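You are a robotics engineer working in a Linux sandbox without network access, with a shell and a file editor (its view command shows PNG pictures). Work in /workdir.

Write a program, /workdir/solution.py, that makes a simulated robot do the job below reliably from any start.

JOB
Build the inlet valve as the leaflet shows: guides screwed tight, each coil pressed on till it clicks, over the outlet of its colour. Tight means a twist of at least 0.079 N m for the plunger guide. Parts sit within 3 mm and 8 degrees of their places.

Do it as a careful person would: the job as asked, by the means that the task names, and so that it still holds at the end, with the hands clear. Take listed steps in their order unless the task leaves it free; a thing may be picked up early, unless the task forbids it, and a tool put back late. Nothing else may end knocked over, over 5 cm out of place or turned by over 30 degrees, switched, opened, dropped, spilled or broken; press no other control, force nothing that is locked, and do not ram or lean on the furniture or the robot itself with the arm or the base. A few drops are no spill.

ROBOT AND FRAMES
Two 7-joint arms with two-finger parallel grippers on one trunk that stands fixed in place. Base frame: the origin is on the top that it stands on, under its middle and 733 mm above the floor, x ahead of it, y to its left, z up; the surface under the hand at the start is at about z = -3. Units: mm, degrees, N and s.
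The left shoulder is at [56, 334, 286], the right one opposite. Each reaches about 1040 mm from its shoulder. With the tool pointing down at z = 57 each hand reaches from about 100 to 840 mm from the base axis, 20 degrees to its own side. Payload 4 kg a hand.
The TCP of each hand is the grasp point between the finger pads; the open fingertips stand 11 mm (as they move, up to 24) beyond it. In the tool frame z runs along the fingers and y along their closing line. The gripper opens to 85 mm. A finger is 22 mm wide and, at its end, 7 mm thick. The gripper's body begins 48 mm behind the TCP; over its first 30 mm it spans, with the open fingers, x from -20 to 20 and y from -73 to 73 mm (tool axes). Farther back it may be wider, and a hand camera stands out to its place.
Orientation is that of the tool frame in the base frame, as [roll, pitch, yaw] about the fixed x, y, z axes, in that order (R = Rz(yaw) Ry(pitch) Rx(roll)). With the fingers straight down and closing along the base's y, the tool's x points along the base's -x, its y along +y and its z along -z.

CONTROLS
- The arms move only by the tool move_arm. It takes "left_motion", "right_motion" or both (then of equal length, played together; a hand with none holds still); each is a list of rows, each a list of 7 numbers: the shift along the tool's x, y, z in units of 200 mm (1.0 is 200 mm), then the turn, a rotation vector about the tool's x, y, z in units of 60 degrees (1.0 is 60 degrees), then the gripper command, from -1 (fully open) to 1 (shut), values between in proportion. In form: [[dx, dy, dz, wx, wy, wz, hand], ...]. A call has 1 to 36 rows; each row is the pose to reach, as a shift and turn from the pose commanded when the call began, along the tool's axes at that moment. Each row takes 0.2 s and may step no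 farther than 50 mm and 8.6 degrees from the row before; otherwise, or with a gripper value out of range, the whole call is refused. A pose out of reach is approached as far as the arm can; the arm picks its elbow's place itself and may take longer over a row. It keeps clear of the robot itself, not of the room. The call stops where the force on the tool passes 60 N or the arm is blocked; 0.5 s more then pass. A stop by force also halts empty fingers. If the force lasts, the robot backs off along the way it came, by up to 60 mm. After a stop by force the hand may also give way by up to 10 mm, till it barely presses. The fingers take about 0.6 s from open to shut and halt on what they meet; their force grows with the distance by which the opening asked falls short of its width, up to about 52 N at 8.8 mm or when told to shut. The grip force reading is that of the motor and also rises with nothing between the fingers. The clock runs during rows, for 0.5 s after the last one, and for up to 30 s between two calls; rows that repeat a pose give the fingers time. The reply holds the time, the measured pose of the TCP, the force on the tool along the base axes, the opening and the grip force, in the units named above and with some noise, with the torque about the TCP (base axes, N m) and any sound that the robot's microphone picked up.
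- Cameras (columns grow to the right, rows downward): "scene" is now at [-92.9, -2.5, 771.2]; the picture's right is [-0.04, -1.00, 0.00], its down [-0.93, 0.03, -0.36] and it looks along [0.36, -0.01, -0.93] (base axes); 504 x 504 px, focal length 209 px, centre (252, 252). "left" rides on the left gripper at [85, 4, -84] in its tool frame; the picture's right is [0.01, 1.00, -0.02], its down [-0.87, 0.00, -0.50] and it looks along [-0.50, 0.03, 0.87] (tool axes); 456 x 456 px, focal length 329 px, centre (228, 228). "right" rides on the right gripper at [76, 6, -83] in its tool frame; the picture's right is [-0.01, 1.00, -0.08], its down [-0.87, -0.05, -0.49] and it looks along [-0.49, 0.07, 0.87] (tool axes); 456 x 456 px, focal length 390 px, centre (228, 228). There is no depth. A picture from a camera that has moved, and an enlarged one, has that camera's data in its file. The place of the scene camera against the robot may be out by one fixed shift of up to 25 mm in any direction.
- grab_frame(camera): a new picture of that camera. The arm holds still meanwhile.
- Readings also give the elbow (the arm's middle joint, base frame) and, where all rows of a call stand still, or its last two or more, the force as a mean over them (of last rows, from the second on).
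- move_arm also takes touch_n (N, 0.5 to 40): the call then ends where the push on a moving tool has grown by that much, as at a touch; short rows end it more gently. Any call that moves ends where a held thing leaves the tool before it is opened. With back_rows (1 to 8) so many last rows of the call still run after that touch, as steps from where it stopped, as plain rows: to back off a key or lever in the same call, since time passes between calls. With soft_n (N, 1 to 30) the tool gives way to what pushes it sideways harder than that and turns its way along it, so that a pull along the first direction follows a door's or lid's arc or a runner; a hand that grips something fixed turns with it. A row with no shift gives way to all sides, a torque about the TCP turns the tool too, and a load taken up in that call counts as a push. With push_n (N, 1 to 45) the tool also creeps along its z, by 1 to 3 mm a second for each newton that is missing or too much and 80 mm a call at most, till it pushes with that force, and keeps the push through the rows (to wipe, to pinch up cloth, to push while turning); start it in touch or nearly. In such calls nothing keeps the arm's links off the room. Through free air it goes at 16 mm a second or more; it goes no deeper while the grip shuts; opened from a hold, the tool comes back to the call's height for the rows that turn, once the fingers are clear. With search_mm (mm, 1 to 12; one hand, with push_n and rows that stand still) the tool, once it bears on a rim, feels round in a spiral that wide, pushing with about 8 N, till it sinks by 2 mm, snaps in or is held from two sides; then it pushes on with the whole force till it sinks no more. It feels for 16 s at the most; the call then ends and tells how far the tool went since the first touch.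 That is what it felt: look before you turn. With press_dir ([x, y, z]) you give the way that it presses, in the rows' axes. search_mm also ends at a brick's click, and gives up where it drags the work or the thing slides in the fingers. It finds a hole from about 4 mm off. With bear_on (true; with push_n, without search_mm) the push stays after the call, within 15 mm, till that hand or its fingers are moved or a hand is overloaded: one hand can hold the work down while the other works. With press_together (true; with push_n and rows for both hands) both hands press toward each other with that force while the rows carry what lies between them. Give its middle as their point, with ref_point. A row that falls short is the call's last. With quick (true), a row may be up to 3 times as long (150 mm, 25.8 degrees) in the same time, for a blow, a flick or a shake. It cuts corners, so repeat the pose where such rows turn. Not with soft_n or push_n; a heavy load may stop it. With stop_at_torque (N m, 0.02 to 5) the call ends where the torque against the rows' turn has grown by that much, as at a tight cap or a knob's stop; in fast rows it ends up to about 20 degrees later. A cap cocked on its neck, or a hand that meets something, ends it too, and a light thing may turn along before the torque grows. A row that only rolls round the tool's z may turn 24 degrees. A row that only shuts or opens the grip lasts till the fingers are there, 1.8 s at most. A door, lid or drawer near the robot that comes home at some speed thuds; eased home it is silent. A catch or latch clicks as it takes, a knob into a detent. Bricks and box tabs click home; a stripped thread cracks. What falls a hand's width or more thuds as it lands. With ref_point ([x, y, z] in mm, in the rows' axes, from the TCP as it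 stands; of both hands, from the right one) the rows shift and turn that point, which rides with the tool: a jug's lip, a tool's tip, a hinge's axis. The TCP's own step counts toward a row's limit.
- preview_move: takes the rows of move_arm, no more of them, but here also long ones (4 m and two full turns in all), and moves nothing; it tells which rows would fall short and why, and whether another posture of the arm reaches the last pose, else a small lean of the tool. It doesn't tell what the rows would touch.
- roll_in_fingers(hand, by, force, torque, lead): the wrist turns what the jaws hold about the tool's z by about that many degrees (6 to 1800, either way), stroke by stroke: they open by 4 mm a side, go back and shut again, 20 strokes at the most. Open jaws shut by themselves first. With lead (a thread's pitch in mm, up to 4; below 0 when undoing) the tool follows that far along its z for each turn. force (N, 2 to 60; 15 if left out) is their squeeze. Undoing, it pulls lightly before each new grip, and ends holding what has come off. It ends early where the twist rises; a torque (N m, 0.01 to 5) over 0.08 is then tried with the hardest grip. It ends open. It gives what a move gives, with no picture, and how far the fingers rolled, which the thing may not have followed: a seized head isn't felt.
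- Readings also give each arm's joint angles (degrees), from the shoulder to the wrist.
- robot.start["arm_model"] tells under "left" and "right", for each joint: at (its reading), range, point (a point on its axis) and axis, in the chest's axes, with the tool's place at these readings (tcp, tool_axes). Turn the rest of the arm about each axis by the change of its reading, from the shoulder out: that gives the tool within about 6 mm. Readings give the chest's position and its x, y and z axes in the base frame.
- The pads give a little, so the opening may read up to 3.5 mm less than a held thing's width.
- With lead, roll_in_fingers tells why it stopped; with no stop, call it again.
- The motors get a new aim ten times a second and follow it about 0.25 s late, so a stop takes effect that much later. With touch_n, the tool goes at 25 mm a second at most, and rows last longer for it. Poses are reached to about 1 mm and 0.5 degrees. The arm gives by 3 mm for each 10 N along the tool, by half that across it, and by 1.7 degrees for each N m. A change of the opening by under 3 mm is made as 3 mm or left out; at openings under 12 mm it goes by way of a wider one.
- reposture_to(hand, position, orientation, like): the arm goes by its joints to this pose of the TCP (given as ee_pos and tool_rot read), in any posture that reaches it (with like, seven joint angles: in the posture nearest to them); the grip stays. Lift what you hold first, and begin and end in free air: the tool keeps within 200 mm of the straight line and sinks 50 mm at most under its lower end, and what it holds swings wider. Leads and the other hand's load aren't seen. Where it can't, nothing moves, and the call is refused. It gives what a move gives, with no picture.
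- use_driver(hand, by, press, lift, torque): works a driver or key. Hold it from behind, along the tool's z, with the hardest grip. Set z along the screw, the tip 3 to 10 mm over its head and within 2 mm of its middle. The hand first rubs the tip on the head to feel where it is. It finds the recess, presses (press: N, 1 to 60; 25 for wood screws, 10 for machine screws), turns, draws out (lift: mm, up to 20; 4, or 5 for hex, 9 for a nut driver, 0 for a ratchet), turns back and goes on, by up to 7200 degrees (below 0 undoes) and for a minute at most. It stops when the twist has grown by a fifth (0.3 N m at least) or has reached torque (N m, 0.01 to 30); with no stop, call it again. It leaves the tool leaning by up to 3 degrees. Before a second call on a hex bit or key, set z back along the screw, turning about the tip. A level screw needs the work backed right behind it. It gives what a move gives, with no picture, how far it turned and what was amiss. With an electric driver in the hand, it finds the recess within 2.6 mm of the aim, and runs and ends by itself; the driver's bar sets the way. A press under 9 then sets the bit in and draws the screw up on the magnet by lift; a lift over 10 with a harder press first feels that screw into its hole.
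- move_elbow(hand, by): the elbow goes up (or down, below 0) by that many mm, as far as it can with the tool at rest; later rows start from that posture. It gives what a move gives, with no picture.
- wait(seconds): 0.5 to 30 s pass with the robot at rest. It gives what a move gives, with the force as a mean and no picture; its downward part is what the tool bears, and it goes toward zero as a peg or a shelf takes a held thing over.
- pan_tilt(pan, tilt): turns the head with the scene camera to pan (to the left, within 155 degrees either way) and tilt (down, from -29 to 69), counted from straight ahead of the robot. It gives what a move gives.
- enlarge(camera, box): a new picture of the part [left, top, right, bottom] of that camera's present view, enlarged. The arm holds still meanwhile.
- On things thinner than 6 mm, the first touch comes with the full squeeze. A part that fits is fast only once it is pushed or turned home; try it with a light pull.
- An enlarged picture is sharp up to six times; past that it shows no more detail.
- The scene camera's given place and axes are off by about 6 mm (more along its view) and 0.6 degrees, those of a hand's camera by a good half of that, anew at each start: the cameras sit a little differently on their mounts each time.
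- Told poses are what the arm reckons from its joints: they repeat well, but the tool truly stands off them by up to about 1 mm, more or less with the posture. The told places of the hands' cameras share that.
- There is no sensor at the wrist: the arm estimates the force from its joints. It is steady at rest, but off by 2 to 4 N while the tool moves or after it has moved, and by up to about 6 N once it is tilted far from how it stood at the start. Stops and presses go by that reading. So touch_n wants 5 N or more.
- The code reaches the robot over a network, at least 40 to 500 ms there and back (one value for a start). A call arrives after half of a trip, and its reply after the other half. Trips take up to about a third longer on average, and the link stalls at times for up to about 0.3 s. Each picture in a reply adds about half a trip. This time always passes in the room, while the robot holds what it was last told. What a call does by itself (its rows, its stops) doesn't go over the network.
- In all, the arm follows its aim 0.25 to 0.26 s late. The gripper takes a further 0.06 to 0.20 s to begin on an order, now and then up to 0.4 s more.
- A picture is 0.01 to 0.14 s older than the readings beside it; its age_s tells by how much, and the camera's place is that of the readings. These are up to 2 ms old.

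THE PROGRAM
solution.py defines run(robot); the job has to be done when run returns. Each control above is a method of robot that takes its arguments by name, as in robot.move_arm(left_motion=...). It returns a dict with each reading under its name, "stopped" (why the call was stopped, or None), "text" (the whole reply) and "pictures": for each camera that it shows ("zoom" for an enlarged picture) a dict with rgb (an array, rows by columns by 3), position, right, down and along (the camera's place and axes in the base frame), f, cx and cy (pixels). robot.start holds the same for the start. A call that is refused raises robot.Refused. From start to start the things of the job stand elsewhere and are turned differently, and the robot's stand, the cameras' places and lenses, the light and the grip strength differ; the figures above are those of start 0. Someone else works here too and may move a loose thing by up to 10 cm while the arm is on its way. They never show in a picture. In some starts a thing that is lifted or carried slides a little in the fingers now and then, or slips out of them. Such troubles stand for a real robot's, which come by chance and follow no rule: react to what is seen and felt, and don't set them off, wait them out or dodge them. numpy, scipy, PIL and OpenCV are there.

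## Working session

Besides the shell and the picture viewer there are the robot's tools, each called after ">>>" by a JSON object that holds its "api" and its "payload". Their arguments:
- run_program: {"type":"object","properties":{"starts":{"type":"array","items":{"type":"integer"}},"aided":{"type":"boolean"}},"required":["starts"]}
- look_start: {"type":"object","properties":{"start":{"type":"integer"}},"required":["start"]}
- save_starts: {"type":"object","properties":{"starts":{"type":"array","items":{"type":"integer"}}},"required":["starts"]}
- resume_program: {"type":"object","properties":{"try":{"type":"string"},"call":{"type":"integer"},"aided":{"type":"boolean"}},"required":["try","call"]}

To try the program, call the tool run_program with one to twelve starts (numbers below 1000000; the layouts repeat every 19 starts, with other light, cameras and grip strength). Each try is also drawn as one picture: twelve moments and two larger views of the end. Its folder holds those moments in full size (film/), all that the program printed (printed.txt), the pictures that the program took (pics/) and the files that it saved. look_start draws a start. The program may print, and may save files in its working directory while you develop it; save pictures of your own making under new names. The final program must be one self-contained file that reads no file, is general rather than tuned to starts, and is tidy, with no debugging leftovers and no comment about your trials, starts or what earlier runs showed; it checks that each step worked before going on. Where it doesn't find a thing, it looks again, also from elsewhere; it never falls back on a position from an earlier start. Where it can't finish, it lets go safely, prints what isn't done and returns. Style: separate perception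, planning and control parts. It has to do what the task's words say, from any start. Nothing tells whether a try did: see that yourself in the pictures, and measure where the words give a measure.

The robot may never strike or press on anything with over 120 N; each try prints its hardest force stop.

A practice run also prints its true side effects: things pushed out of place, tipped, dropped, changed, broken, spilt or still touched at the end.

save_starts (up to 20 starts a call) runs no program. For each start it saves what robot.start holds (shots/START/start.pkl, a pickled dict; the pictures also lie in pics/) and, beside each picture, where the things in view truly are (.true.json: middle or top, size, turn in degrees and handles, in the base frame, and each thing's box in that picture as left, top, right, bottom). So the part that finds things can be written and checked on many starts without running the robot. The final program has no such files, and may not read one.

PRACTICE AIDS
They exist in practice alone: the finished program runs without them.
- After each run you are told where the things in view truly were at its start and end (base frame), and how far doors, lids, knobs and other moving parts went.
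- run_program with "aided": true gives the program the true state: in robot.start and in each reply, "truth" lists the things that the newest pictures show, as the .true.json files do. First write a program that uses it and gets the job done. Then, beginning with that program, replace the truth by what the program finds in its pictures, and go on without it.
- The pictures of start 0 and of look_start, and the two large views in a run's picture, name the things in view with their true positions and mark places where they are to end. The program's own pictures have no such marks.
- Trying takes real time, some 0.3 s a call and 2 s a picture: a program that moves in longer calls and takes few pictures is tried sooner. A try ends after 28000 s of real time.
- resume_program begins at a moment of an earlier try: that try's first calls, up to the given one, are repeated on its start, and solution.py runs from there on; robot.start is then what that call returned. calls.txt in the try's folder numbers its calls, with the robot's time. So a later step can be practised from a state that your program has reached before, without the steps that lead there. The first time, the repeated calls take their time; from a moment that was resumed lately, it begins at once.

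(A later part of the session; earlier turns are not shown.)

>>> {"api": "run_program", "payload": {"starts": [6,2,4,5,7,8], "aided": true}}

```text
start 6: the program ran to its end; ended at 1154 s after 595 calls; force stops 0; side effects: none; picture: runs/032_start6/film.png
truly, at the start (base frame, mm): inlet sieve middle [233.0, -101.0, 8.0], turned 41.0 degrees; plunger guide middle [85.0, 57.0, 9.0], turned -158.0 degrees; red valve coil middle [156.0, -230.0, 11.0], turned -64.0 degrees; plunger guide middle [164.0, 278.0, 9.0], turned -120.0 degrees; blue valve coil middle [192.0, 172.0, 11.0], turned -127.0 degrees; plunger guide middle [78.0, 179.0, 9.0], turned -158.0 degrees; green valve coil middle [307.0, -162.0, 11.0], turned 24.0 degrees; inlet valve leaflet middle [468.0, 40.0, 130.0], turned -81.0 degrees
truly, at the end (base frame, mm): inlet sieve middle [239.0, 27.0, 55.0], turned 39.0 degrees; plunger guide middle [197.0, -36.0, 64.0], turned -149.0 degrees; red valve coil middle [176.0, 66.0, 72.0], turned -77.0 degrees; plunger guide middle [185.0, 15.0, 64.0], turned -106.0 degrees; blue valve coil middle [188.0, 15.0, 72.0], turned -77.0 degrees; plunger guide middle [173.0, 65.0, 64.0], turned 151.0 degrees; green valve coil middle [200.0, -35.0, 72.0], turned -77.0 degrees
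The valve is built.
real 905 s

start 2: the program ran to its end; ended at 1013 s after 550 calls; force stops 0; side effects: none; picture: runs/032_start2/film.png
truly, at the start (base frame, mm): valve diaphragm middle [386.0, 343.0, 1.0], turned 90.0 degrees; steel plunger middle [351.0, 245.0, 11.0], turned -99.0 degrees; valve diaphragm middle [366.0, 74.0, 1.0], turned 6.0 degrees; steel plunger middle [345.0, 200.0, 11.0], turned -99.0 degrees; steel plunger middle [337.0, 137.0, 11.0], turned -95.0 degrees; inlet sieve middle [369.0, -233.0, 4.0], turned -164.0 degrees; plunger guide middle [474.0, 174.0, 5.0], turned 146.0 degrees; red valve coil middle [71.0, -74.0, 7.0], turned 46.0 degrees; plunger guide middle [591.0, 180.0, 5.0], turned 153.0 degrees; blue valve coil middle [177.0, -234.0, 7.0], turned -17.0 degrees; plunger guide middle [413.0, -127.0, 5.0], turned -60.0 degrees; green valve coil middle [268.0, -328.0, 7.0], turned -158.0 degrees; inlet valve leaflet middle [620.0, -139.0, 126.0], turned -98.0 degrees
truly, at the end (base frame, mm): inlet sieve middle [363.0, -40.0, 51.0], turned -176.0 degrees; plunger guide middle [301.0, -83.0, 60.0], turned -173.0 degrees; red valve coil middle [320.0, 19.0, 68.0], turned -99.0 degrees; plunger guide middle [309.0, -32.0, 60.0], turned -171.0 degrees; blue valve coil middle [312.0, -32.0, 68.0], turned -99.0 degrees; plunger guide middle [317.0, 19.0, 60.0], turned 143.0 degrees; green valve coil middle [304.0, -84.0, 68.0], turned -99.0 degrees
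The valve is built.
real 840 s

start 4: the program ran to its end; ended at 1320 s after 660 calls; force stops 0; side effects: none; picture: runs/032_start4/film.png
truly, at the start (base frame, mm): inlet sieve middle [209.0, 184.0, 8.0], turned 140.0 degrees; plunger guide middle [364.0, 245.0, 10.0], turned -93.0 degrees; red valve coil middle [453.0, -69.0, 11.0], turned 4.0 degrees; plunger guide middle [316.0, 335.0, 10.0], turned 42.0 degrees; blue valve coil middle [347.0, -224.0, 11.0], turned 76.0 degrees; plunger guide middle [317.0, -118.0, 10.0], turned -114.0 degrees; green valve coil middle [207.0, -316.0, 11.0], turned -138.0 degrees; inlet valve leaflet middle [570.0, 102.0, 131.0], turned -81.0 degrees
truly, at the end (base frame, mm): inlet sieve middle [324.0, 68.0, 55.0], turned 127.0 degrees; plunger guide middle [268.0, 61.0, 64.0], turned 178.0 degrees; red valve coil middle [264.0, 113.0, 72.0], turned -82.0 degrees; plunger guide middle [261.0, 113.0, 64.0], turned -96.0 degrees; blue valve coil middle [271.0, 61.0, 72.0], turned -83.0 degrees; plunger guide middle [275.0, 10.0, 64.0], turned -156.0 degrees; green valve coil middle [278.0, 10.0, 72.0], turned -81.0 degrees
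coil over the green outlet: the coil did not click
coil over the green outlet: the left hand fell short: stopped in row 3 (left hand): the held thing left the tool; the commanded pose is now the measured one
coil over the green outlet: the coil did not click
coil over the green outlet: the left hand fell short: stopped in row 3 (left hand): the held thing left the tool; the commanded pose is now the measured one
The valve is built.
real 1050 s

start 5: the program ran to its end; ended at 1090 s after 585 calls; force stops 0; side effects: none; picture: runs/032_start5/film.png
truly, at the start (base frame, mm): steel plunger middle [403.0, 332.0, 8.0], turned -95.0 degrees; valve diaphragm middle [539.0, 216.0, -2.0], turned -175.0 degrees; steel plunger middle [400.0, 287.0, 8.0], turned -95.0 degrees; steel plunger middle [396.0, 242.0, 8.0], turned -95.0 degrees; inlet sieve middle [334.0, -267.0, 1.0], turned -176.0 degrees; plunger guide middle [139.0, 98.0, 3.0], turned -126.0 degrees; red valve coil middle [517.0, -56.0, 4.0], turned -21.0 degrees; plunger guide middle [527.0, 49.0, 3.0], turned 131.0 degrees; blue valve coil middle [434.0, -279.0, 4.0], turned 105.0 degrees; plunger guide middle [470.0, 208.0, 3.0], turned -97.0 degrees; green valve coil middle [519.0, -140.0, 4.0], turned -42.0 degrees; inlet valve leaflet middle [703.0, 58.0, 124.0], turned -89.0 degrees
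truly, at the end (base frame, mm): inlet sieve middle [437.0, 49.0, 48.0], turned 164.0 degrees; plunger guide middle [381.0, 53.0, 57.0], turned 118.0 degrees; red valve coil middle [388.0, 105.0, 65.0], turned -94.0 degrees; plunger guide middle [385.0, 105.0, 57.0], turned -93.0 degrees; blue valve coil middle [384.0, 53.0, 65.0], turned -95.0 degrees; plunger guide middle [377.0, 1.0, 57.0], turned 115.0 degrees; green valve coil middle [380.0, 1.0, 65.0], turned -94.0 degrees
coil over the red outlet: the coil slipped out of the fingers
The valve is built.
real 862 s

start 7: the program ran to its end; ended at 1143 s after 548 calls; force stops 0; side effects: iv strainer is still touched; picture: runs/032_start7/film.png
truly, at the start (base frame, mm): valve diaphragm middle [357.0, 167.0, -2.0], turned -75.0 degrees; valve diaphragm middle [358.0, 1.0, -2.0], turned 68.0 degrees; inlet sieve middle [219.0, -232.0, 1.0], turned 150.0 degrees; plunger guide middle [400.0, 250.0, 3.0], turned 41.0 degrees; red valve coil middle [327.0, -263.0, 4.0], turned -84.0 degrees; plunger guide middle [219.0, 235.0, 3.0], turned 59.0 degrees; blue valve coil middle [191.0, 285.0, 4.0], turned -138.0 degrees; plunger guide middle [374.0, -66.0, 3.0], turned -173.0 degrees; green valve coil middle [281.0, -123.0, 4.0], turned -144.0 degrees; inlet valve leaflet middle [558.0, 48.0, 123.0], turned -101.0 degrees
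truly, at the end (base frame, mm): inlet sieve middle [-15.0, 610.0, 375.0], turned -44.0 degrees; plunger guide middle [247.0, 30.0, 57.0], turned -146.0 degrees; red valve coil middle [260.0, 80.0, 65.0], turned -101.0 degrees; plunger guide middle [237.0, -21.0, 57.0], turned 170.0 degrees; blue valve coil middle [250.0, 29.0, 65.0], turned -101.0 degrees; green valve coil middle [240.0, -22.0, 65.0], turned -102.0 degrees
sieve in the inlet: there is no free way for the right arm
sieve in the inlet: there is no spot to put the part down
sieve in the inlet: there is no spot to put the part down
sieve in the inlet: there is no spot to put the part down
sieve in the inlet: there is no spot to put the part down
sieve in the inlet: there is no spot to put the part down
sieve in the inlet: there is no spot to put the part down
sieve in the inlet: there is no spot to put the part down
sieve in the inlet: there is no spot to put the part down
sieve in the inlet: there is no spot to put the part down
sieve in the inlet: there is no spot to put the part down
sieve in the inlet: there is no spot to put the part down
Not done: sieve in the inlet.
real 954 s

start 8: the program ran to its end; ended at 1067 s after 579 calls; force stops 0; side effects: none; picture: runs/032_start8/film.png
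truly, at the start (base frame, mm): valve diaphragm middle [320.0, -86.0, -2.0], turned -81.0 degrees; steel plunger middle [400.0, 353.0, 8.0], turned -102.0 degrees; valve diaphragm middle [492.0, 244.0, -2.0], turned -31.0 degrees; steel plunger middle [391.0, 309.0, 8.0], turned -102.0 degrees; steel plunger middle [381.0, 264.0, 8.0], turned -102.0 degrees; inlet sieve middle [226.0, -280.0, 1.0], turned 75.0 degrees; plunger guide middle [570.0, 244.0, 3.0], turned -63.0 degrees; red valve coil middle [473.0, -163.0, 4.0], turned -173.0 degrees; plunger guide middle [364.0, 226.0, 3.0], turned 103.0 degrees; blue valve coil middle [635.0, 218.0, 4.0], turned 169.0 degrees; plunger guide middle [394.0, 431.0, 3.0], turned -172.0 degrees; green valve coil middle [420.0, -53.0, 4.0], turned 147.0 degrees; inlet valve leaflet middle [648.0, -50.0, 123.0], turned -98.0 degrees
truly, at the end (base frame, mm): inlet sieve middle [397.0, 67.0, 48.0], turned 63.0 degrees; plunger guide middle [332.0, 28.0, 57.0], turned -100.0 degrees; red valve coil middle [356.0, 129.0, 65.0], turned -101.0 degrees; plunger guide middle [353.0, 129.0, 57.0], turned 127.0 degrees; blue valve coil middle [345.0, 78.0, 65.0], turned -102.0 degrees; plunger guide middle [342.0, 79.0, 57.0], turned 170.0 degrees; green valve coil middle [335.0, 27.0, 65.0], turned -102.0 degrees
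diaphragm over the green outlet: the diaphragm is no longer where it was seen
The valve is built.
real 843 s
```

```bash
cd /workdir; ls; ls src dev; wc -l src/*; ls runs 2>/dev/null | tail -20
```

```text
data
dev
old
pics
runs
shots
solution.py
src
start0
dev:
b_part.py
b_rack.py
b_valve.py
base.py
base2.py
build.py
bundle.py
cal0.pkl
cal0.py
cal1.pkl
debug.py
ed.py
env.py
f100.jpg
f101.jpg
f102.jpg
f103.jpg
f104.jpg
f105.jpg
f106.jpg
f107.jpg
f108.jpg
f109.jpg
f110.jpg
f111.jpg
f112.jpg
f113.jpg
f95.jpg
f96.jpg
f97.jpg
f98.jpg
f99.jpg
gr.py
lg.sh
lv.py
m.png
m2.png
mock.py
models0.py
mont.py
orbit.py
ov.py
ov0.png
ov1.png
ov2.png
ov3.png
p1.py
p10.py
p11.py
p12.py
p2.py
p3.py
p4.py
p5.py
p6.py
p7.py
p8.py
p9.py
res.py
shape.py
show.py
st.py
t_fix.py
t_grasp.py
t_kin.py
t_leaf.py
t_parts.py
t_plan.py
t_sal.py
t_thr.py
tools.py
vote.py
vote2.py

src:
a_head.py
b2_kit.py
b_shapes.py
c2_find.py
c_core.py
d2_plan.py
d_kin.py
e_ctrl.py
f_job.py
   112 src/a_head.py
   119 src/b2_kit.py
   167 src/b_shapes.py
   362 src/c2_find.py
   173 src/c_core.py
   278 src/d2_plan.py
    97 src/d_kin.py
   271 src/e_ctrl.py
   554 src/f_job.py
  2133 total
025_start3
026_start0
027_start0
027_start1
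027_start2
027_start3
028_start0
029_start0
029_start1
030_start1
031_start1
031_start3
031_start6
031_start9
032_start2
032_start4
032_start5
032_start6
032_start7
032_start8
```

```bash
cd /workdir; cat src/f_job.py
```

```text
# ======================================================================== the job


@dataclass(eq=False)
class Step:
    """One part to be fitted, and its place in the valve's frame."""
    kind: Kind
    colour: str
    place: np.ndarray
    name: str


def leaflet_steps(colours):
    """The steps in the leaflet's order, given the colour of each seat's outlet."""
    return [Step(kind, colour if kind is COIL else "plain", seat, f"{kind.name} over the {colour} outlet")
            for kind in (DIAPHRAGM, PLUNGER, GUIDE, COIL) for seat, colour in zip(SEATS, colours)
            ] + [Step(SIEVE, "orange", INLET, "sieve in the inlet")]


class Surveyor:
    """Moves the cameras about to learn where things are."""
    GRID = np.indices((19, 25, 1)).reshape(3, -1).T * 45.0 + (-135.0, -540.0, 0.0)

    def __init__(self, link, arms):
        self.link, self.arms = link, arms
        self.scene_view, self.scene_error = None, ORIGIN
        self.scene = self._find_fixtures()
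        self.planner = Planner(self.scene, arms)
        self.driver = Driver(self.planner)

    def _robot(self):
        return [thing for arm in self.arms for thing in arm.bulk()]

    def _find_fixtures(self):
        for head in (None, (0.0, 65.0), (25.0, 60.0), (-25.0, 60.0)):
            if head:
                self.link.call("pan_tilt", pan=head[0], tilt=head[1])
            view = self.scene_view = View.of(self.link.table_picture())
            view.cover = self._robot() + [(MAST, ORIGIN)]
            valve, _ = find_fixture(view, VALVE, Pose.flat(300, 0, -4, 0), 500.0, range(0, 360, 4))
            valve, share = fit_pose(view, VALVE, valve, (20, 20, 30), (1, 1, 5), **COARSE)
            if share > 0.5:
                rise = (-4.0 - valve.p[2]) * Z
                view.camera, valve = view.camera.shifted(rise), Pose.flat(*(valve.p + rise), valve.yaw)
                view.cover.append((VALVE, valve))
                leaflet, share = find_fixture(view, LEAFLET, valve.nudged((220, 0, 0), (0, 0, 0)), 220.0,
                                              range(-20, 21, 2), LEAFLET_LEAN)
                if share > 0.3:
                    return Scene(valve, leaflet)
        raise Setback("the valve and its leaflet were not found")

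    def calibrate(self):
        """Learns the errors of all cameras on the valve. Returns the colours of its outlets."""
        scene, view, guess = self.scene, self.scene_view, self.scene.valve
        views = [view for arm in self.arms for view in self._calibrate_hand(arm)]
        seen, _ = fit_pose(view, VALVE, guess, (10, 10, 10), (0.1, 0.1, 2), **COARSE)
        correction = scene.valve @ seen.inverse()
        self.scene_error = view.told.inverse() @ correction @ view.camera
        view.camera = view.told @ self.scene_error
        view.cover = self._robot_when(view) + [(VALVE, scene.valve), (MAST, ORIGIN)]
        scene.leaflet, _ = fit_pose(view, LEAFLET, correction @ scene.leaflet, (10, 10, 0), (0, 0, 3), **COARSE)
        view.cover.append((LEAFLET_BULK, scene.leaflet))
        scene.rack, _ = find_fixture(view, RACK, scene.valve, 450.0, range(0, 180, 4))
        self._survey(view)
        return outlet_colours(views, scene.valve)

    def _robot_when(self, view):
        return [thing for arm in self.arms for thing in arm.bulk(arm.parking)]

    def _calibrate_hand(self, arm):
        scene, sightings, valve, level = self.scene, [], self.scene.valve, None
        for height, asides in ((270.0, [0.0]), (190.0, [70.0, -70.0, 0.0]), (105.0, [0.0, 35.0, -35.0])):
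            if height < 150.0:
                level = self._touch_seat(arm, valve) - SEAT_RIM
                arm.camera_error, valve = hand_eye(sightings, valve, level)
            yaws = list(range(0, 360, 120 if sightings else 30))
            for aside in asides:
                options = [Option(valve @ Pose(height * Z, turn(Z, yaw) @ DOWN) @ Pose(aside * Y)) for yaw in yaws]
                plan = self.planner.best(options, [arm])
                if plan is None:
                    continue
                yaws.pop(options.index(plan.option))
                self.driver.go(plan)
                view = arm.look()
                seen, share = find_near(view, VALVE, valve, 15.0 if sightings else 60.0)
                if share > 0.45:
                    level = level if sightings else seen.p[2]
                    sightings.append((view, seen))
                    arm.camera_error, valve = hand_eye(sightings, valve, level)
            if len(sightings) < len(asides):
                raise Setback(f"the {arm.side} camera did not find the valve")
        if arm is self.arms[0]:
            scene.valve = valve
        arm.bias = scene.valve.p - valve.p
        arm.move(arm.tool.shifted(60.0 * Z))
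        for view, _ in sightings:
            view.camera = view.told.shifted(arm.bias) @ arm.camera_error
        return [view for view, _ in sightings]

    def _touch_seat(self, arm, valve):
        """The height of the middle seat's rim, felt with the fingertips."""
        arm.set_opening(14.0)
        rim = Pose(valve.p + (SEAT_RIM + fingertip(14.0)) * Z, arm.tool.R)
        arm.move(rim.shifted(24.0 * Z))
        if not arm.feel(rim.shifted(-24.0 * Z), 5.0, 1.4):
            raise Setback("the valve was not felt where it was seen")
        height = arm.tool.p[2] - fingertip(14.0)
        arm.move(arm.tool.shifted(35.0 * Z))
        arm.set_opening(WIDE_OPEN)
        return height

    def survey(self):
        """Looks over the whole table with the arms out of the way."""
        for arm in self.arms:
            self.driver.park(arm)
        view = View.of(self.link.table_picture())
        view.camera = view.told @ self.scene_error
        self._survey(view)

    def _survey(self, view):
        scene = self.scene
        view.cover = self._robot_when(view) + scene.tall_things()
        finder = PartFinder(view, scene, WORK_LOW, WORK_HIGH, 1.2)
        grid = self.GRID + scene.table * Z
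        grid = grid[np.all([model.distance(at.to_local(grid + 5.0 * Z)) > 3.0 for model, at in scene.things()], axis=0)]
        scene.hints, scene.unseen = [scene.rack.p], grid
        scene.bare = grid[finder.shows(grid, 35.0, bare=True) & (norm(grid - scene.valve.p) < 350.0)]
        scene.take_in(finder)

    def inspect(self, arm, point, around=None):
        """Updates the scene near a point from where the hand is: as far as its camera sees, or so many mm around."""
        cover = self.scene.tall_things() + self._robot_seen_by(arm)
        view = arm.look(cover, point, around) if around else arm.look(cover)
        self.scene.take_in(PartFinder(view, self.scene, point[:2] - 130.0, point[:2] + 130.0, 1.5))

    def close_up(self, arm, kind, pose):
        """A hand's enlarged view of where a part is thought to be."""
        cover = self.scene.fixtures() + self._robot_seen_by(arm)
        return arm.look(cover, kind.middle(pose), kind.model.radius + 12.0)

    def _robot_seen_by(self, arm):
        return self.planner.other(arm).bulk() + [(arm.chain.pedestal, ORIGIN)]

    def approach(self, point, distance, unlike=()):
        """Brings an empty hand's camera to where it sees a point. Returns that arm, or None where none can."""
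        busy = [thing for arm in self.arms if arm.held for thing in arm.bulk()]
        blocking = self.scene.tall_things() + busy + [(arm.chain.pedestal, ORIGIN) for arm in self.arms]
        options, free = viewpoints(point, distance, blocking, unlike), [arm for arm in self.arms if not arm.held]
        plan = self.driver.go_any(self.planner.plans(options, free, beside=busy, least=10.0))
        if plan is None:
            return None
        plan.arm.open_wide()
        return plan.arm

    def search(self, step):
        """Looks for a step's part: over the whole table, then with a hand's camera wherever it may be hidden."""
        scene = self.scene
        if not scene.wanted(step):
            self.survey()
        spots = [(hint, 80.0) for hint in scene.hints]
        while not scene.wanted(step):
            if not spots and not len(scene.unseen):
                scene.mistaken.clear()
                raise Missing(f"no {step.kind.name} was found")
            if not spots:
                nearest = norm(scene.unseen - scene.valve.p).argmin()
                spots, scene.unseen = [(scene.unseen[nearest], None)], np.delete(scene.unseen, nearest, axis=0)
            spot, around = spots.pop(0)
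            with suppress(Setback):
                if arm := self.approach(spot, 280.0):
                    self.inspect(arm, spot, around)

    def measure(self, arm, kind, pose, reach, tolerance=np.inf, looks=3):
        """The exact pose of a part that is not held, and the share of its edges that show there.

        The given arm looks first. One clear view does if the part's top is within `tolerance` of where it was
        expected; further views also tell whether it leans or lies higher.
        """
        seen, fits = [], [(pose, 0.0)]
        while len(seen) < looks and best_of(fits)[0][1] < CLEAR:
            if seen or arm is None:
                arm = self.approach(pose.advanced(kind.length).p, 190.0, [view for view, _ in seen])
            if arm is None:
                break
            view = self.close_up(arm, kind, pose)
            level, share = refine_resting(view, kind, pose, reach)
            if norm(level.advanced(kind.length).p - pose.advanced(kind.length).p) < tolerance:
                fits.append((level, share))
            for earlier, _ in best_of(seen) if best_of(fits)[0][1] < CLEAR else ():
                leaning, both = refine_leaning(view, earlier, kind, level, reach)
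                if kind.middle(leaning)[2] > kind.middle(pose)[2] - 2.5:
                    fits.append((leaning, both - 0.05))
            seen.append((view, share))
        return best_of(fits)[0]

    def examine(self, step, arm=None):
        """Looks at a step's place, first with the given arm, and notes what it finds there.

        Returns the height of the part's foot where it sits straight in its place, or else None.
        """
        scene, kind = self.scene, step.kind
        home = scene.valve @ Pose(step.place + kind.home * Z)
        part = Part(kind, step.colour, home, 0.0, 2.0)
        scene.note_fitted(step, None)
        scene.loose = [other for other in scene.loose if norm(other.middle - part.middle) > 12.0]
        try:
            part.pose, share = self.measure(arm, kind, home, 2.0, 0.8)
        except Setback:
            scene.note_fitted(step, kind.stop)
            raise
        if share < LIKELY:
            return None
        *aside, rise = home.to_local(part.pose.p)
        askew = part.pose.turn_to(home) if kind.terminals else angle_between(part.pose.axis, Z)
        if kind.home + rise > kind.stop + 2.2 or norm(np.array(aside)) > 2.5 or askew > 7.0:
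            scene.loose.append(part)
            return None
        scene.note_fitted(step, kind.home + rise)
        return kind.home + rise


class Builder:
    """Fetches the parts and fits them."""
    TRIES = 12

    def __init__(self, surveyor, steps):
        self.surveyor, self.link, self.arms = surveyor, surveyor.link, surveyor.arms
        self.scene, self.planner, self.driver = surveyor.scene, surveyor.planner, surveyor.driver
        self.steps, self.done, self.fast = steps, set(), set()

    def build(self):
        """Works through the steps in their order. Returns those that could not be done."""
        setbacks = Counter()
        while (left := [step for step in self.steps if step not in self.done]) and setbacks[left[0]] < self.TRIES:
            try:
                if not self._clear_up(left[0]):
                    self._do(left[0])
            except Setback as setback:
                print(f"{left[0].name}: {setback}")
                setbacks[left[0]] += self.TRIES // 2 if isinstance(setback, Missing) else 1
        with suppress(Setback):
            self._empty_hands()
        for arm in 2 * self.arms:
            with suppress(Setback):
                self.driver.park(arm)
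        return left

    def _do(self, step):
        arm = None
        if step not in self.scene.fitted:
            arm = self._fetch(step)
            self._insert(arm, step)
        if step.kind in (GUIDE, COIL) and step not in self.fast:
            arm = self._tighten(step, arm) if step.kind is GUIDE else self._press_on(step)
        self._empty_hands()
        height = self.surveyor.examine(step, arm)
        if height is None or height > step.kind.home + 2.0:
            self.fast.discard(step)
            raise Setback("the part does not sit as it should")
        self.done.add(step)

    def _empty_hands(self):
        """Gets both hands into free air, with nothing in them."""
        for arm in sorted(self.arms, key=lambda arm: arm.held is not None):
            arm.withdraw()
            if arm.held:
                self._put_down(arm)

    def _clear_up(self, step):
        """Deals with what a setback has left behind. Tells whether a part had fallen."""
        self._empty_hands()
        falls = [arm.lost_at for arm in self.arms if arm.lost_at is not None]
        if not falls:
            return False
        self.scene.mistaken.clear()
        self.surveyor.survey()
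        uppermost = {tuple(other.place): other for other in self.steps if other in self.done}
        for other in [*uppermost.values(), step]:
            near = norm((self.scene.valve.to_world(other.place) - falls[0])[:2]) < 60.0
            if near and other not in self.fast and self.surveyor.examine(other) is None:
                self.done.discard(other)
        for arm in self.arms:
            arm.lost_at = None
        return True

    # ---- fetching

    def _fetch(self, step):
        """Returns an arm that holds the step's part by its top."""
        for _ in range(3):
            arm = self._pick(step)
            if arm.held.part.tilt and abs(arm.held.grip.axis[1]) < 0.5:
                arm = self._hand_over(arm)
            if any(self._insertions(arm, step)):
                return arm
            self._put_down(arm)
        raise Setback("no grip on the part lets the hand reach the valve")

    def _pick(self, step):
        for _ in range(8):
            self.surveyor.search(step)
            part, plan = self._choose(step)
            if plan:
                self.driver.go(plan)
                plan.arm.open_wide()
            arm = plan.arm if plan else self.surveyor.approach(part.middle, 230.0)
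            part, share = self._look_closely(arm, step, part) if arm else (part, 0.0)
            plan = self.planner.best(grasps(part), self.arms, but=part) if share > LIKELY else None
            if plan is None:
                self.scene.dismiss(part)
                continue
            arm = self._close_in(plan)
            pose, still = refine_resting(self.surveyor.close_up(arm, part.kind, part.pose), part.kind, part.pose, 1.5)
            if still < 0.6 * share:
                self.planner.failed.append(plan)
                raise Setback(f"the {part.kind.name} is no longer where it was seen")
            self._grip(plan, part, part.kind.middle(pose) - part.middle)
            self.scene.forget(part)
            arm.move(arm.tool.shifted(12.0 * Z), 5.0)
            arm.withdraw()
            return arm
        raise Setback(f"no {step.kind.name} could be gripped")

    def _choose(self, step):
        """The wanted part that is surest and easiest to take, and a plan for that if there is one."""
        plans = {part: self.planner.best(grasps(part), self.arms, but=part) for part in self.scene.wanted(step)}
        return min(plans.items(), key=lambda pair: (pair[1].cost if pair[1] else 100.0) - 30.0 * pair[0].score)

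    def _look_closely(self, arm, step, expected):
        """The part that is found where one was expected, with its exact pose, and the share of its edges seen."""
        self.surveyor.inspect(arm, expected.middle)
        near = [part for part in self.scene.wanted(step) if norm(part.middle - expected.middle) < 15.0]
        part = near[0] if near else expected
        self.scene.loose += [] if near else [part]
        pose, share = self.surveyor.measure(arm, part.kind, part.pose, 5.0, looks=3 if near else 1)
        if share > LIKELY:
            part.pose = pose
        return part, share

    def _close_in(self, plan):
        """Brings the fingers to just short of a grasp. Returns the arm."""
        self.driver.go(plan)
        plan.arm.set_opening(plan.option.opening)
        plan.arm.move(plan.option.tool.advanced(-38.0))
        return plan.arm

    def _grip(self, plan, part, shift):
        """Takes a part that has turned out to lie a little off the place for which the grasp was planned."""
        arm, tool = plan.arm, plan.option.tool.shifted(shift)
        part.pose = part.pose.shifted(shift)
        if arm.feel(tool.advanced(-5.0), 8.0, 3.0) or (arm.feel(tool, 8.0) and norm(arm.tool.p - tool.p) > 2.0):
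            self.planner.failed.append(plan)
            raise Setback(f"the fingers met something beside the {part.kind.name}")
        arm.take(part, plan.option.closed)

    def _see_load(self, arm):
        """A hand's own close-up of the part that it holds, the part's pose there, and the share of its edges seen."""
        kind = arm.held.part.kind
        view = self.surveyor.close_up(arm, kind, arm.load)
        return view, *refine_held(view, kind, arm.load, arm.tool, arm.squash)

    def _measure_load(self, arm):
        """Measures how the part lies in the fingers, with the other hand's camera too if it seems to have slid.

        Tells whether it lay about as was thought.
        """
        kind, was = arm.held.part.kind, arm.load
        view, pose, share = self._see_load(arm)
        if share < LIKELY or norm(kind.middle(pose) - kind.middle(was)) > 1.7 or pose.turn_to(was) > 4.0:
            if helper := self.surveyor.approach(pose.p, 200.0, [view]):
                pose, share = refine_by_two(view, self.surveyor.close_up(helper, kind, pose), kind, pose)
                self.driver.park(helper)
            if share < FAINT:
                raise Setback(f"the {kind.name} is not seen between the fingers")
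        arm.held.grip = arm.tool.inverse() @ pose
        return norm(pose.p - was.p) < 4.0 and pose.turn_to(was) < 5.0

    def _hand_over(self, giver):
        """Passes a part to the other hand, which takes it by its top. Returns the arm that then holds it."""
        taker, kind = self.planner.other(giver), giver.held.part.kind

        def taking(pose, q=None):
            return self.planner.best(end_grasps(kind, pose, leans=(0,)), [taker], beside=giver.bulk(q))

        def needed(plan):
            if plan is None:
                raise Setback("the hands cannot meet")
            return plan

        shown = self.planner.plans(presentations(giver.held, np.sign(taker.chain.base[1])), [giver], least=20.0)
        showing = self.driver.go_any(plan for plan in islice(shown, 30)
                                     if taking(plan.option.tool @ giver.held.grip, self.planner.arrival(plan)))
        if showing is None:
            return giver
        giver.move(showing.option.tool)
        own_view, pose, _ = self._see_load(giver)
        self.driver.go(needed(taking(pose)))
        taker.open_wide()
        pose, share = refine_by_two(own_view, self.surveyor.close_up(taker, kind, pose), kind, pose)
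        if share < FAINT:
            raise Setback(f"the {kind.name} is not seen between the fingers")
        giver.held.grip, plan = giver.tool.inverse() @ pose, needed(taking(pose))
        self._close_in(plan)
        self._grip(plan, replace(giver.held.part, pose=pose, tilt=0.0), ORIGIN.p)
        giver.let_go()
        giver.withdraw()
        self.driver.park(giver)
        return taker

    def _put_down(self, arm):
        """Sets the held part down on a bare spot, on the face that it rested on."""
        part = arm.held.part
        rest = part.kind.resting(0, 0, 0, 0) if part.tilt == 0 else Pose(ORIGIN.p, part.pose.R)
        rest = rest.shifted(-(rest.to_world(part.kind.model.corners)[:, 2].min()) * Z)
        room = self.planner.gaps(self.scene.bare[:, None] + 10.0 * Z, 0.0, self.scene.things())
        spots = sorted(self.scene.bare[room >= self.planner.FAR], key=lambda spot: norm(spot - (340.0, 0.0, 0.0)))
        targets = [Pose.flat(*spot, yaw) @ rest for spot in spots[:12] for yaw in range(0, 360, 30)]
        plan = self.driver.go_any(self.planner.plans(placings(arm.held, targets, STAND_OFF), [arm]))
        if plan is None:
            raise Setback("there is no spot to put the part down")
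        arm.move(plan.option.tool.shifted(14.0 * Z))
        arm.feel(plan.option.tool.shifted(-4.0 * Z), 5.0, 0.7)
        self.scene.loose.append(replace(part, pose=plan.option.tool @ arm.held.grip, score=2.0))
        arm.let_go()
        arm.withdraw()

    # ---- fitting

    def _insertions(self, arm, step):
        """The plans by which an arm can fit the part that it holds."""
        if angle_between(arm.held.grip.axis, -Z) > 25.0:
            return []
        spins = (0,) if step.kind.terminals else range(0, 360, 15)
        targets = [self.scene.valve @ Pose(step.place + step.kind.home * Z, turn(Z, spin)) for spin in spins]
        return self.planner.plans(placings(arm.held, targets, step.kind.entry - step.kind.home + 55.0), [arm])

    def _insert(self, arm, step):
        """Lowers the held part into its place and lets go of it."""
        clicks = self.link.clicks
        for _ in range(4):
            if not self.driver.go_any(self._insertions(arm, step)):
                raise Setback(f"the {step.kind.name} cannot be fitted as it lies in the fingers")
            if self._lower(arm, step):
                break
            arm.withdraw()
        else:
            raise Setback("the part does not go into its place")
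        for force in (25.0, 45.0) if step.kind is COIL else ():
            arm.press(force)
            if self.link.clicks > clicks:
                self.fast.add(step)
                break
        arm.let_go()
        self.scene.note_fitted(step, step.kind.stop)

    def _lower(self, arm, step):
        """Aims the held part at its place and feels its way in. Tells whether it went all the way down."""
        kind, valve = step.kind, self.scene.valve
        place = valve.to_world(step.place)

        def tool_for(height):
            spin = valve.yaw if kind.terminals else arm.load.yaw
            return Pose.flat(*(place + height * Z), spin) @ arm.held.grip.inverse()

        def short_by():
            return arm.load.p[2] - place[2] - kind.stop

        arm.move(tool_for(kind.entry + 18.0), 25.0)
        if not self._measure_load(arm):
            return False
        place = self._see_place(arm, step)
        for rise in (8.0, 2.0):
            arm.feel(tool_for(kind.entry + rise), step=2.0)
        arm.feel(tool_for(kind.stop - 3.5))
        if abs(short_by()) < 1.5:
            return True
        if short_by() > 0.0:
            arm.press(8.0, search_mm=2.5)
        view, pose, _ = self._see_load(arm)
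        seated = place + (kind.stop + kind.length / 2) * Z
        return short_by() < 3.0 and norm(view.on_plane(view.project(kind.middle(pose)), seated[2]) - seated) < 1.8

    def _see_place(self, arm, step):
        """Where the hand that hovers over a step's place sees that place."""
        scene, cover = self.scene, [(step.kind.model, arm.load)]
        valve, share = fit_pose(arm.look(cover), scene.assembly, scene.valve, (1, 1, 0), (0, 0, 0), spacing=1.2)
        place = (valve if share > FAINT else scene.valve).to_world(step.place)
        if step.kind is PLUNGER:
            socket = Pose(place + DIAPHRAGM.home * Z)
            view = arm.look(cover + [(MANIFOLD, scene.valve)], DIAPHRAGM.middle(socket), 16.0)
            seen, share = refine_resting(view, DIAPHRAGM, socket, 0.8)
            if share > LIKELY and norm(seen.p - socket.p) < 1.2:
                return place + seen.p - socket.p
        return place

    def _come_over(self, step, tips, spins, opening):
        """Brings an empty hand over a fitted part, to lower its fingertips to a height. Returns the plan."""
        self._empty_hands()
        at = step.place + (tips + fingertip(opening)) * Z
        options = [Option(self.scene.valve @ Pose(at, turn(Z, spin) @ DOWN), 0.0, 70.0 * Z, opening, opening)
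                   for spin in spins]
        plan = self.driver.go_any(self.planner.plans(options, self.arms))
        if plan is None:
            raise Setback(f"no hand can reach the {step.kind.name}")
        plan.arm.set_opening(opening)
        return plan

    def _tighten(self, step, arm):
        """Screws a guide down until the twist is well over what counts as tight. Returns the arm that did it."""
        tips = GUIDE.stop + GUIDE.hold
        arm = arm or self._come_over(step, tips, range(0, 360, 30), GUIDE.width + 8.0).arm
        around = self.scene.valve.to_world(step.place + (tips + fingertip(GUIDE.width)) * Z)
        arm.feel(Pose(around, swing(arm.tool.axis, -Z) @ arm.tool.R), 8.0, 3.0)
        if not any(arm.screw(1080, 2.0 * TIGHT) for _ in range(2)):
            self._loosen(step)
            raise Setback("the guide does not take its thread")
        self.fast.add(step)
        return arm

    def _press_on(self, step):
        """Presses on a coil's top with the fingertips until it clicks. Returns the arm that did it."""
        clicks = self.link.clicks
        plan = self._come_over(step, COIL.stop + COIL.length + 4.0, (0, 180), GUIDE.width + 3.0)
        plan.arm.move(plan.option.tool, 15.0)
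        plan.arm.feel(plan.option.tool.shifted(-8.0 * Z))
        plan.arm.lean_on(17.0)
        if self.link.clicks == clicks:
            self._loosen(step)
            raise Setback("the coil did not click")
        self.fast.add(step)
        return plan.arm

    def _loosen(self, step):
        """Counts a part that sits in the valve as a loose one, to be taken out and fitted anew."""
        self.scene.note_fitted(step, None)
        pose = self.scene.valve @ Pose(step.place + step.kind.stop * Z)
        self.scene.loose.append(Part(step.kind, step.colour, pose, 0.0, 2.0))


def run(robot):
    link = Link(robot)
    arms = [Arm(link, side) for side in SIDES]
    try:
        for arm in arms:
            tuck_away(arm)
        surveyor = Surveyor(link, arms)
        steps = leaflet_steps(surveyor.calibrate())
    except Setback as setback:
        print(f"Not done: the whole valve ({setback}).")
        return
    left = Builder(surveyor, steps).build()
    print("Not done: " + ", ".join(step.name for step in left) + "." if left else "The valve is built.")
```

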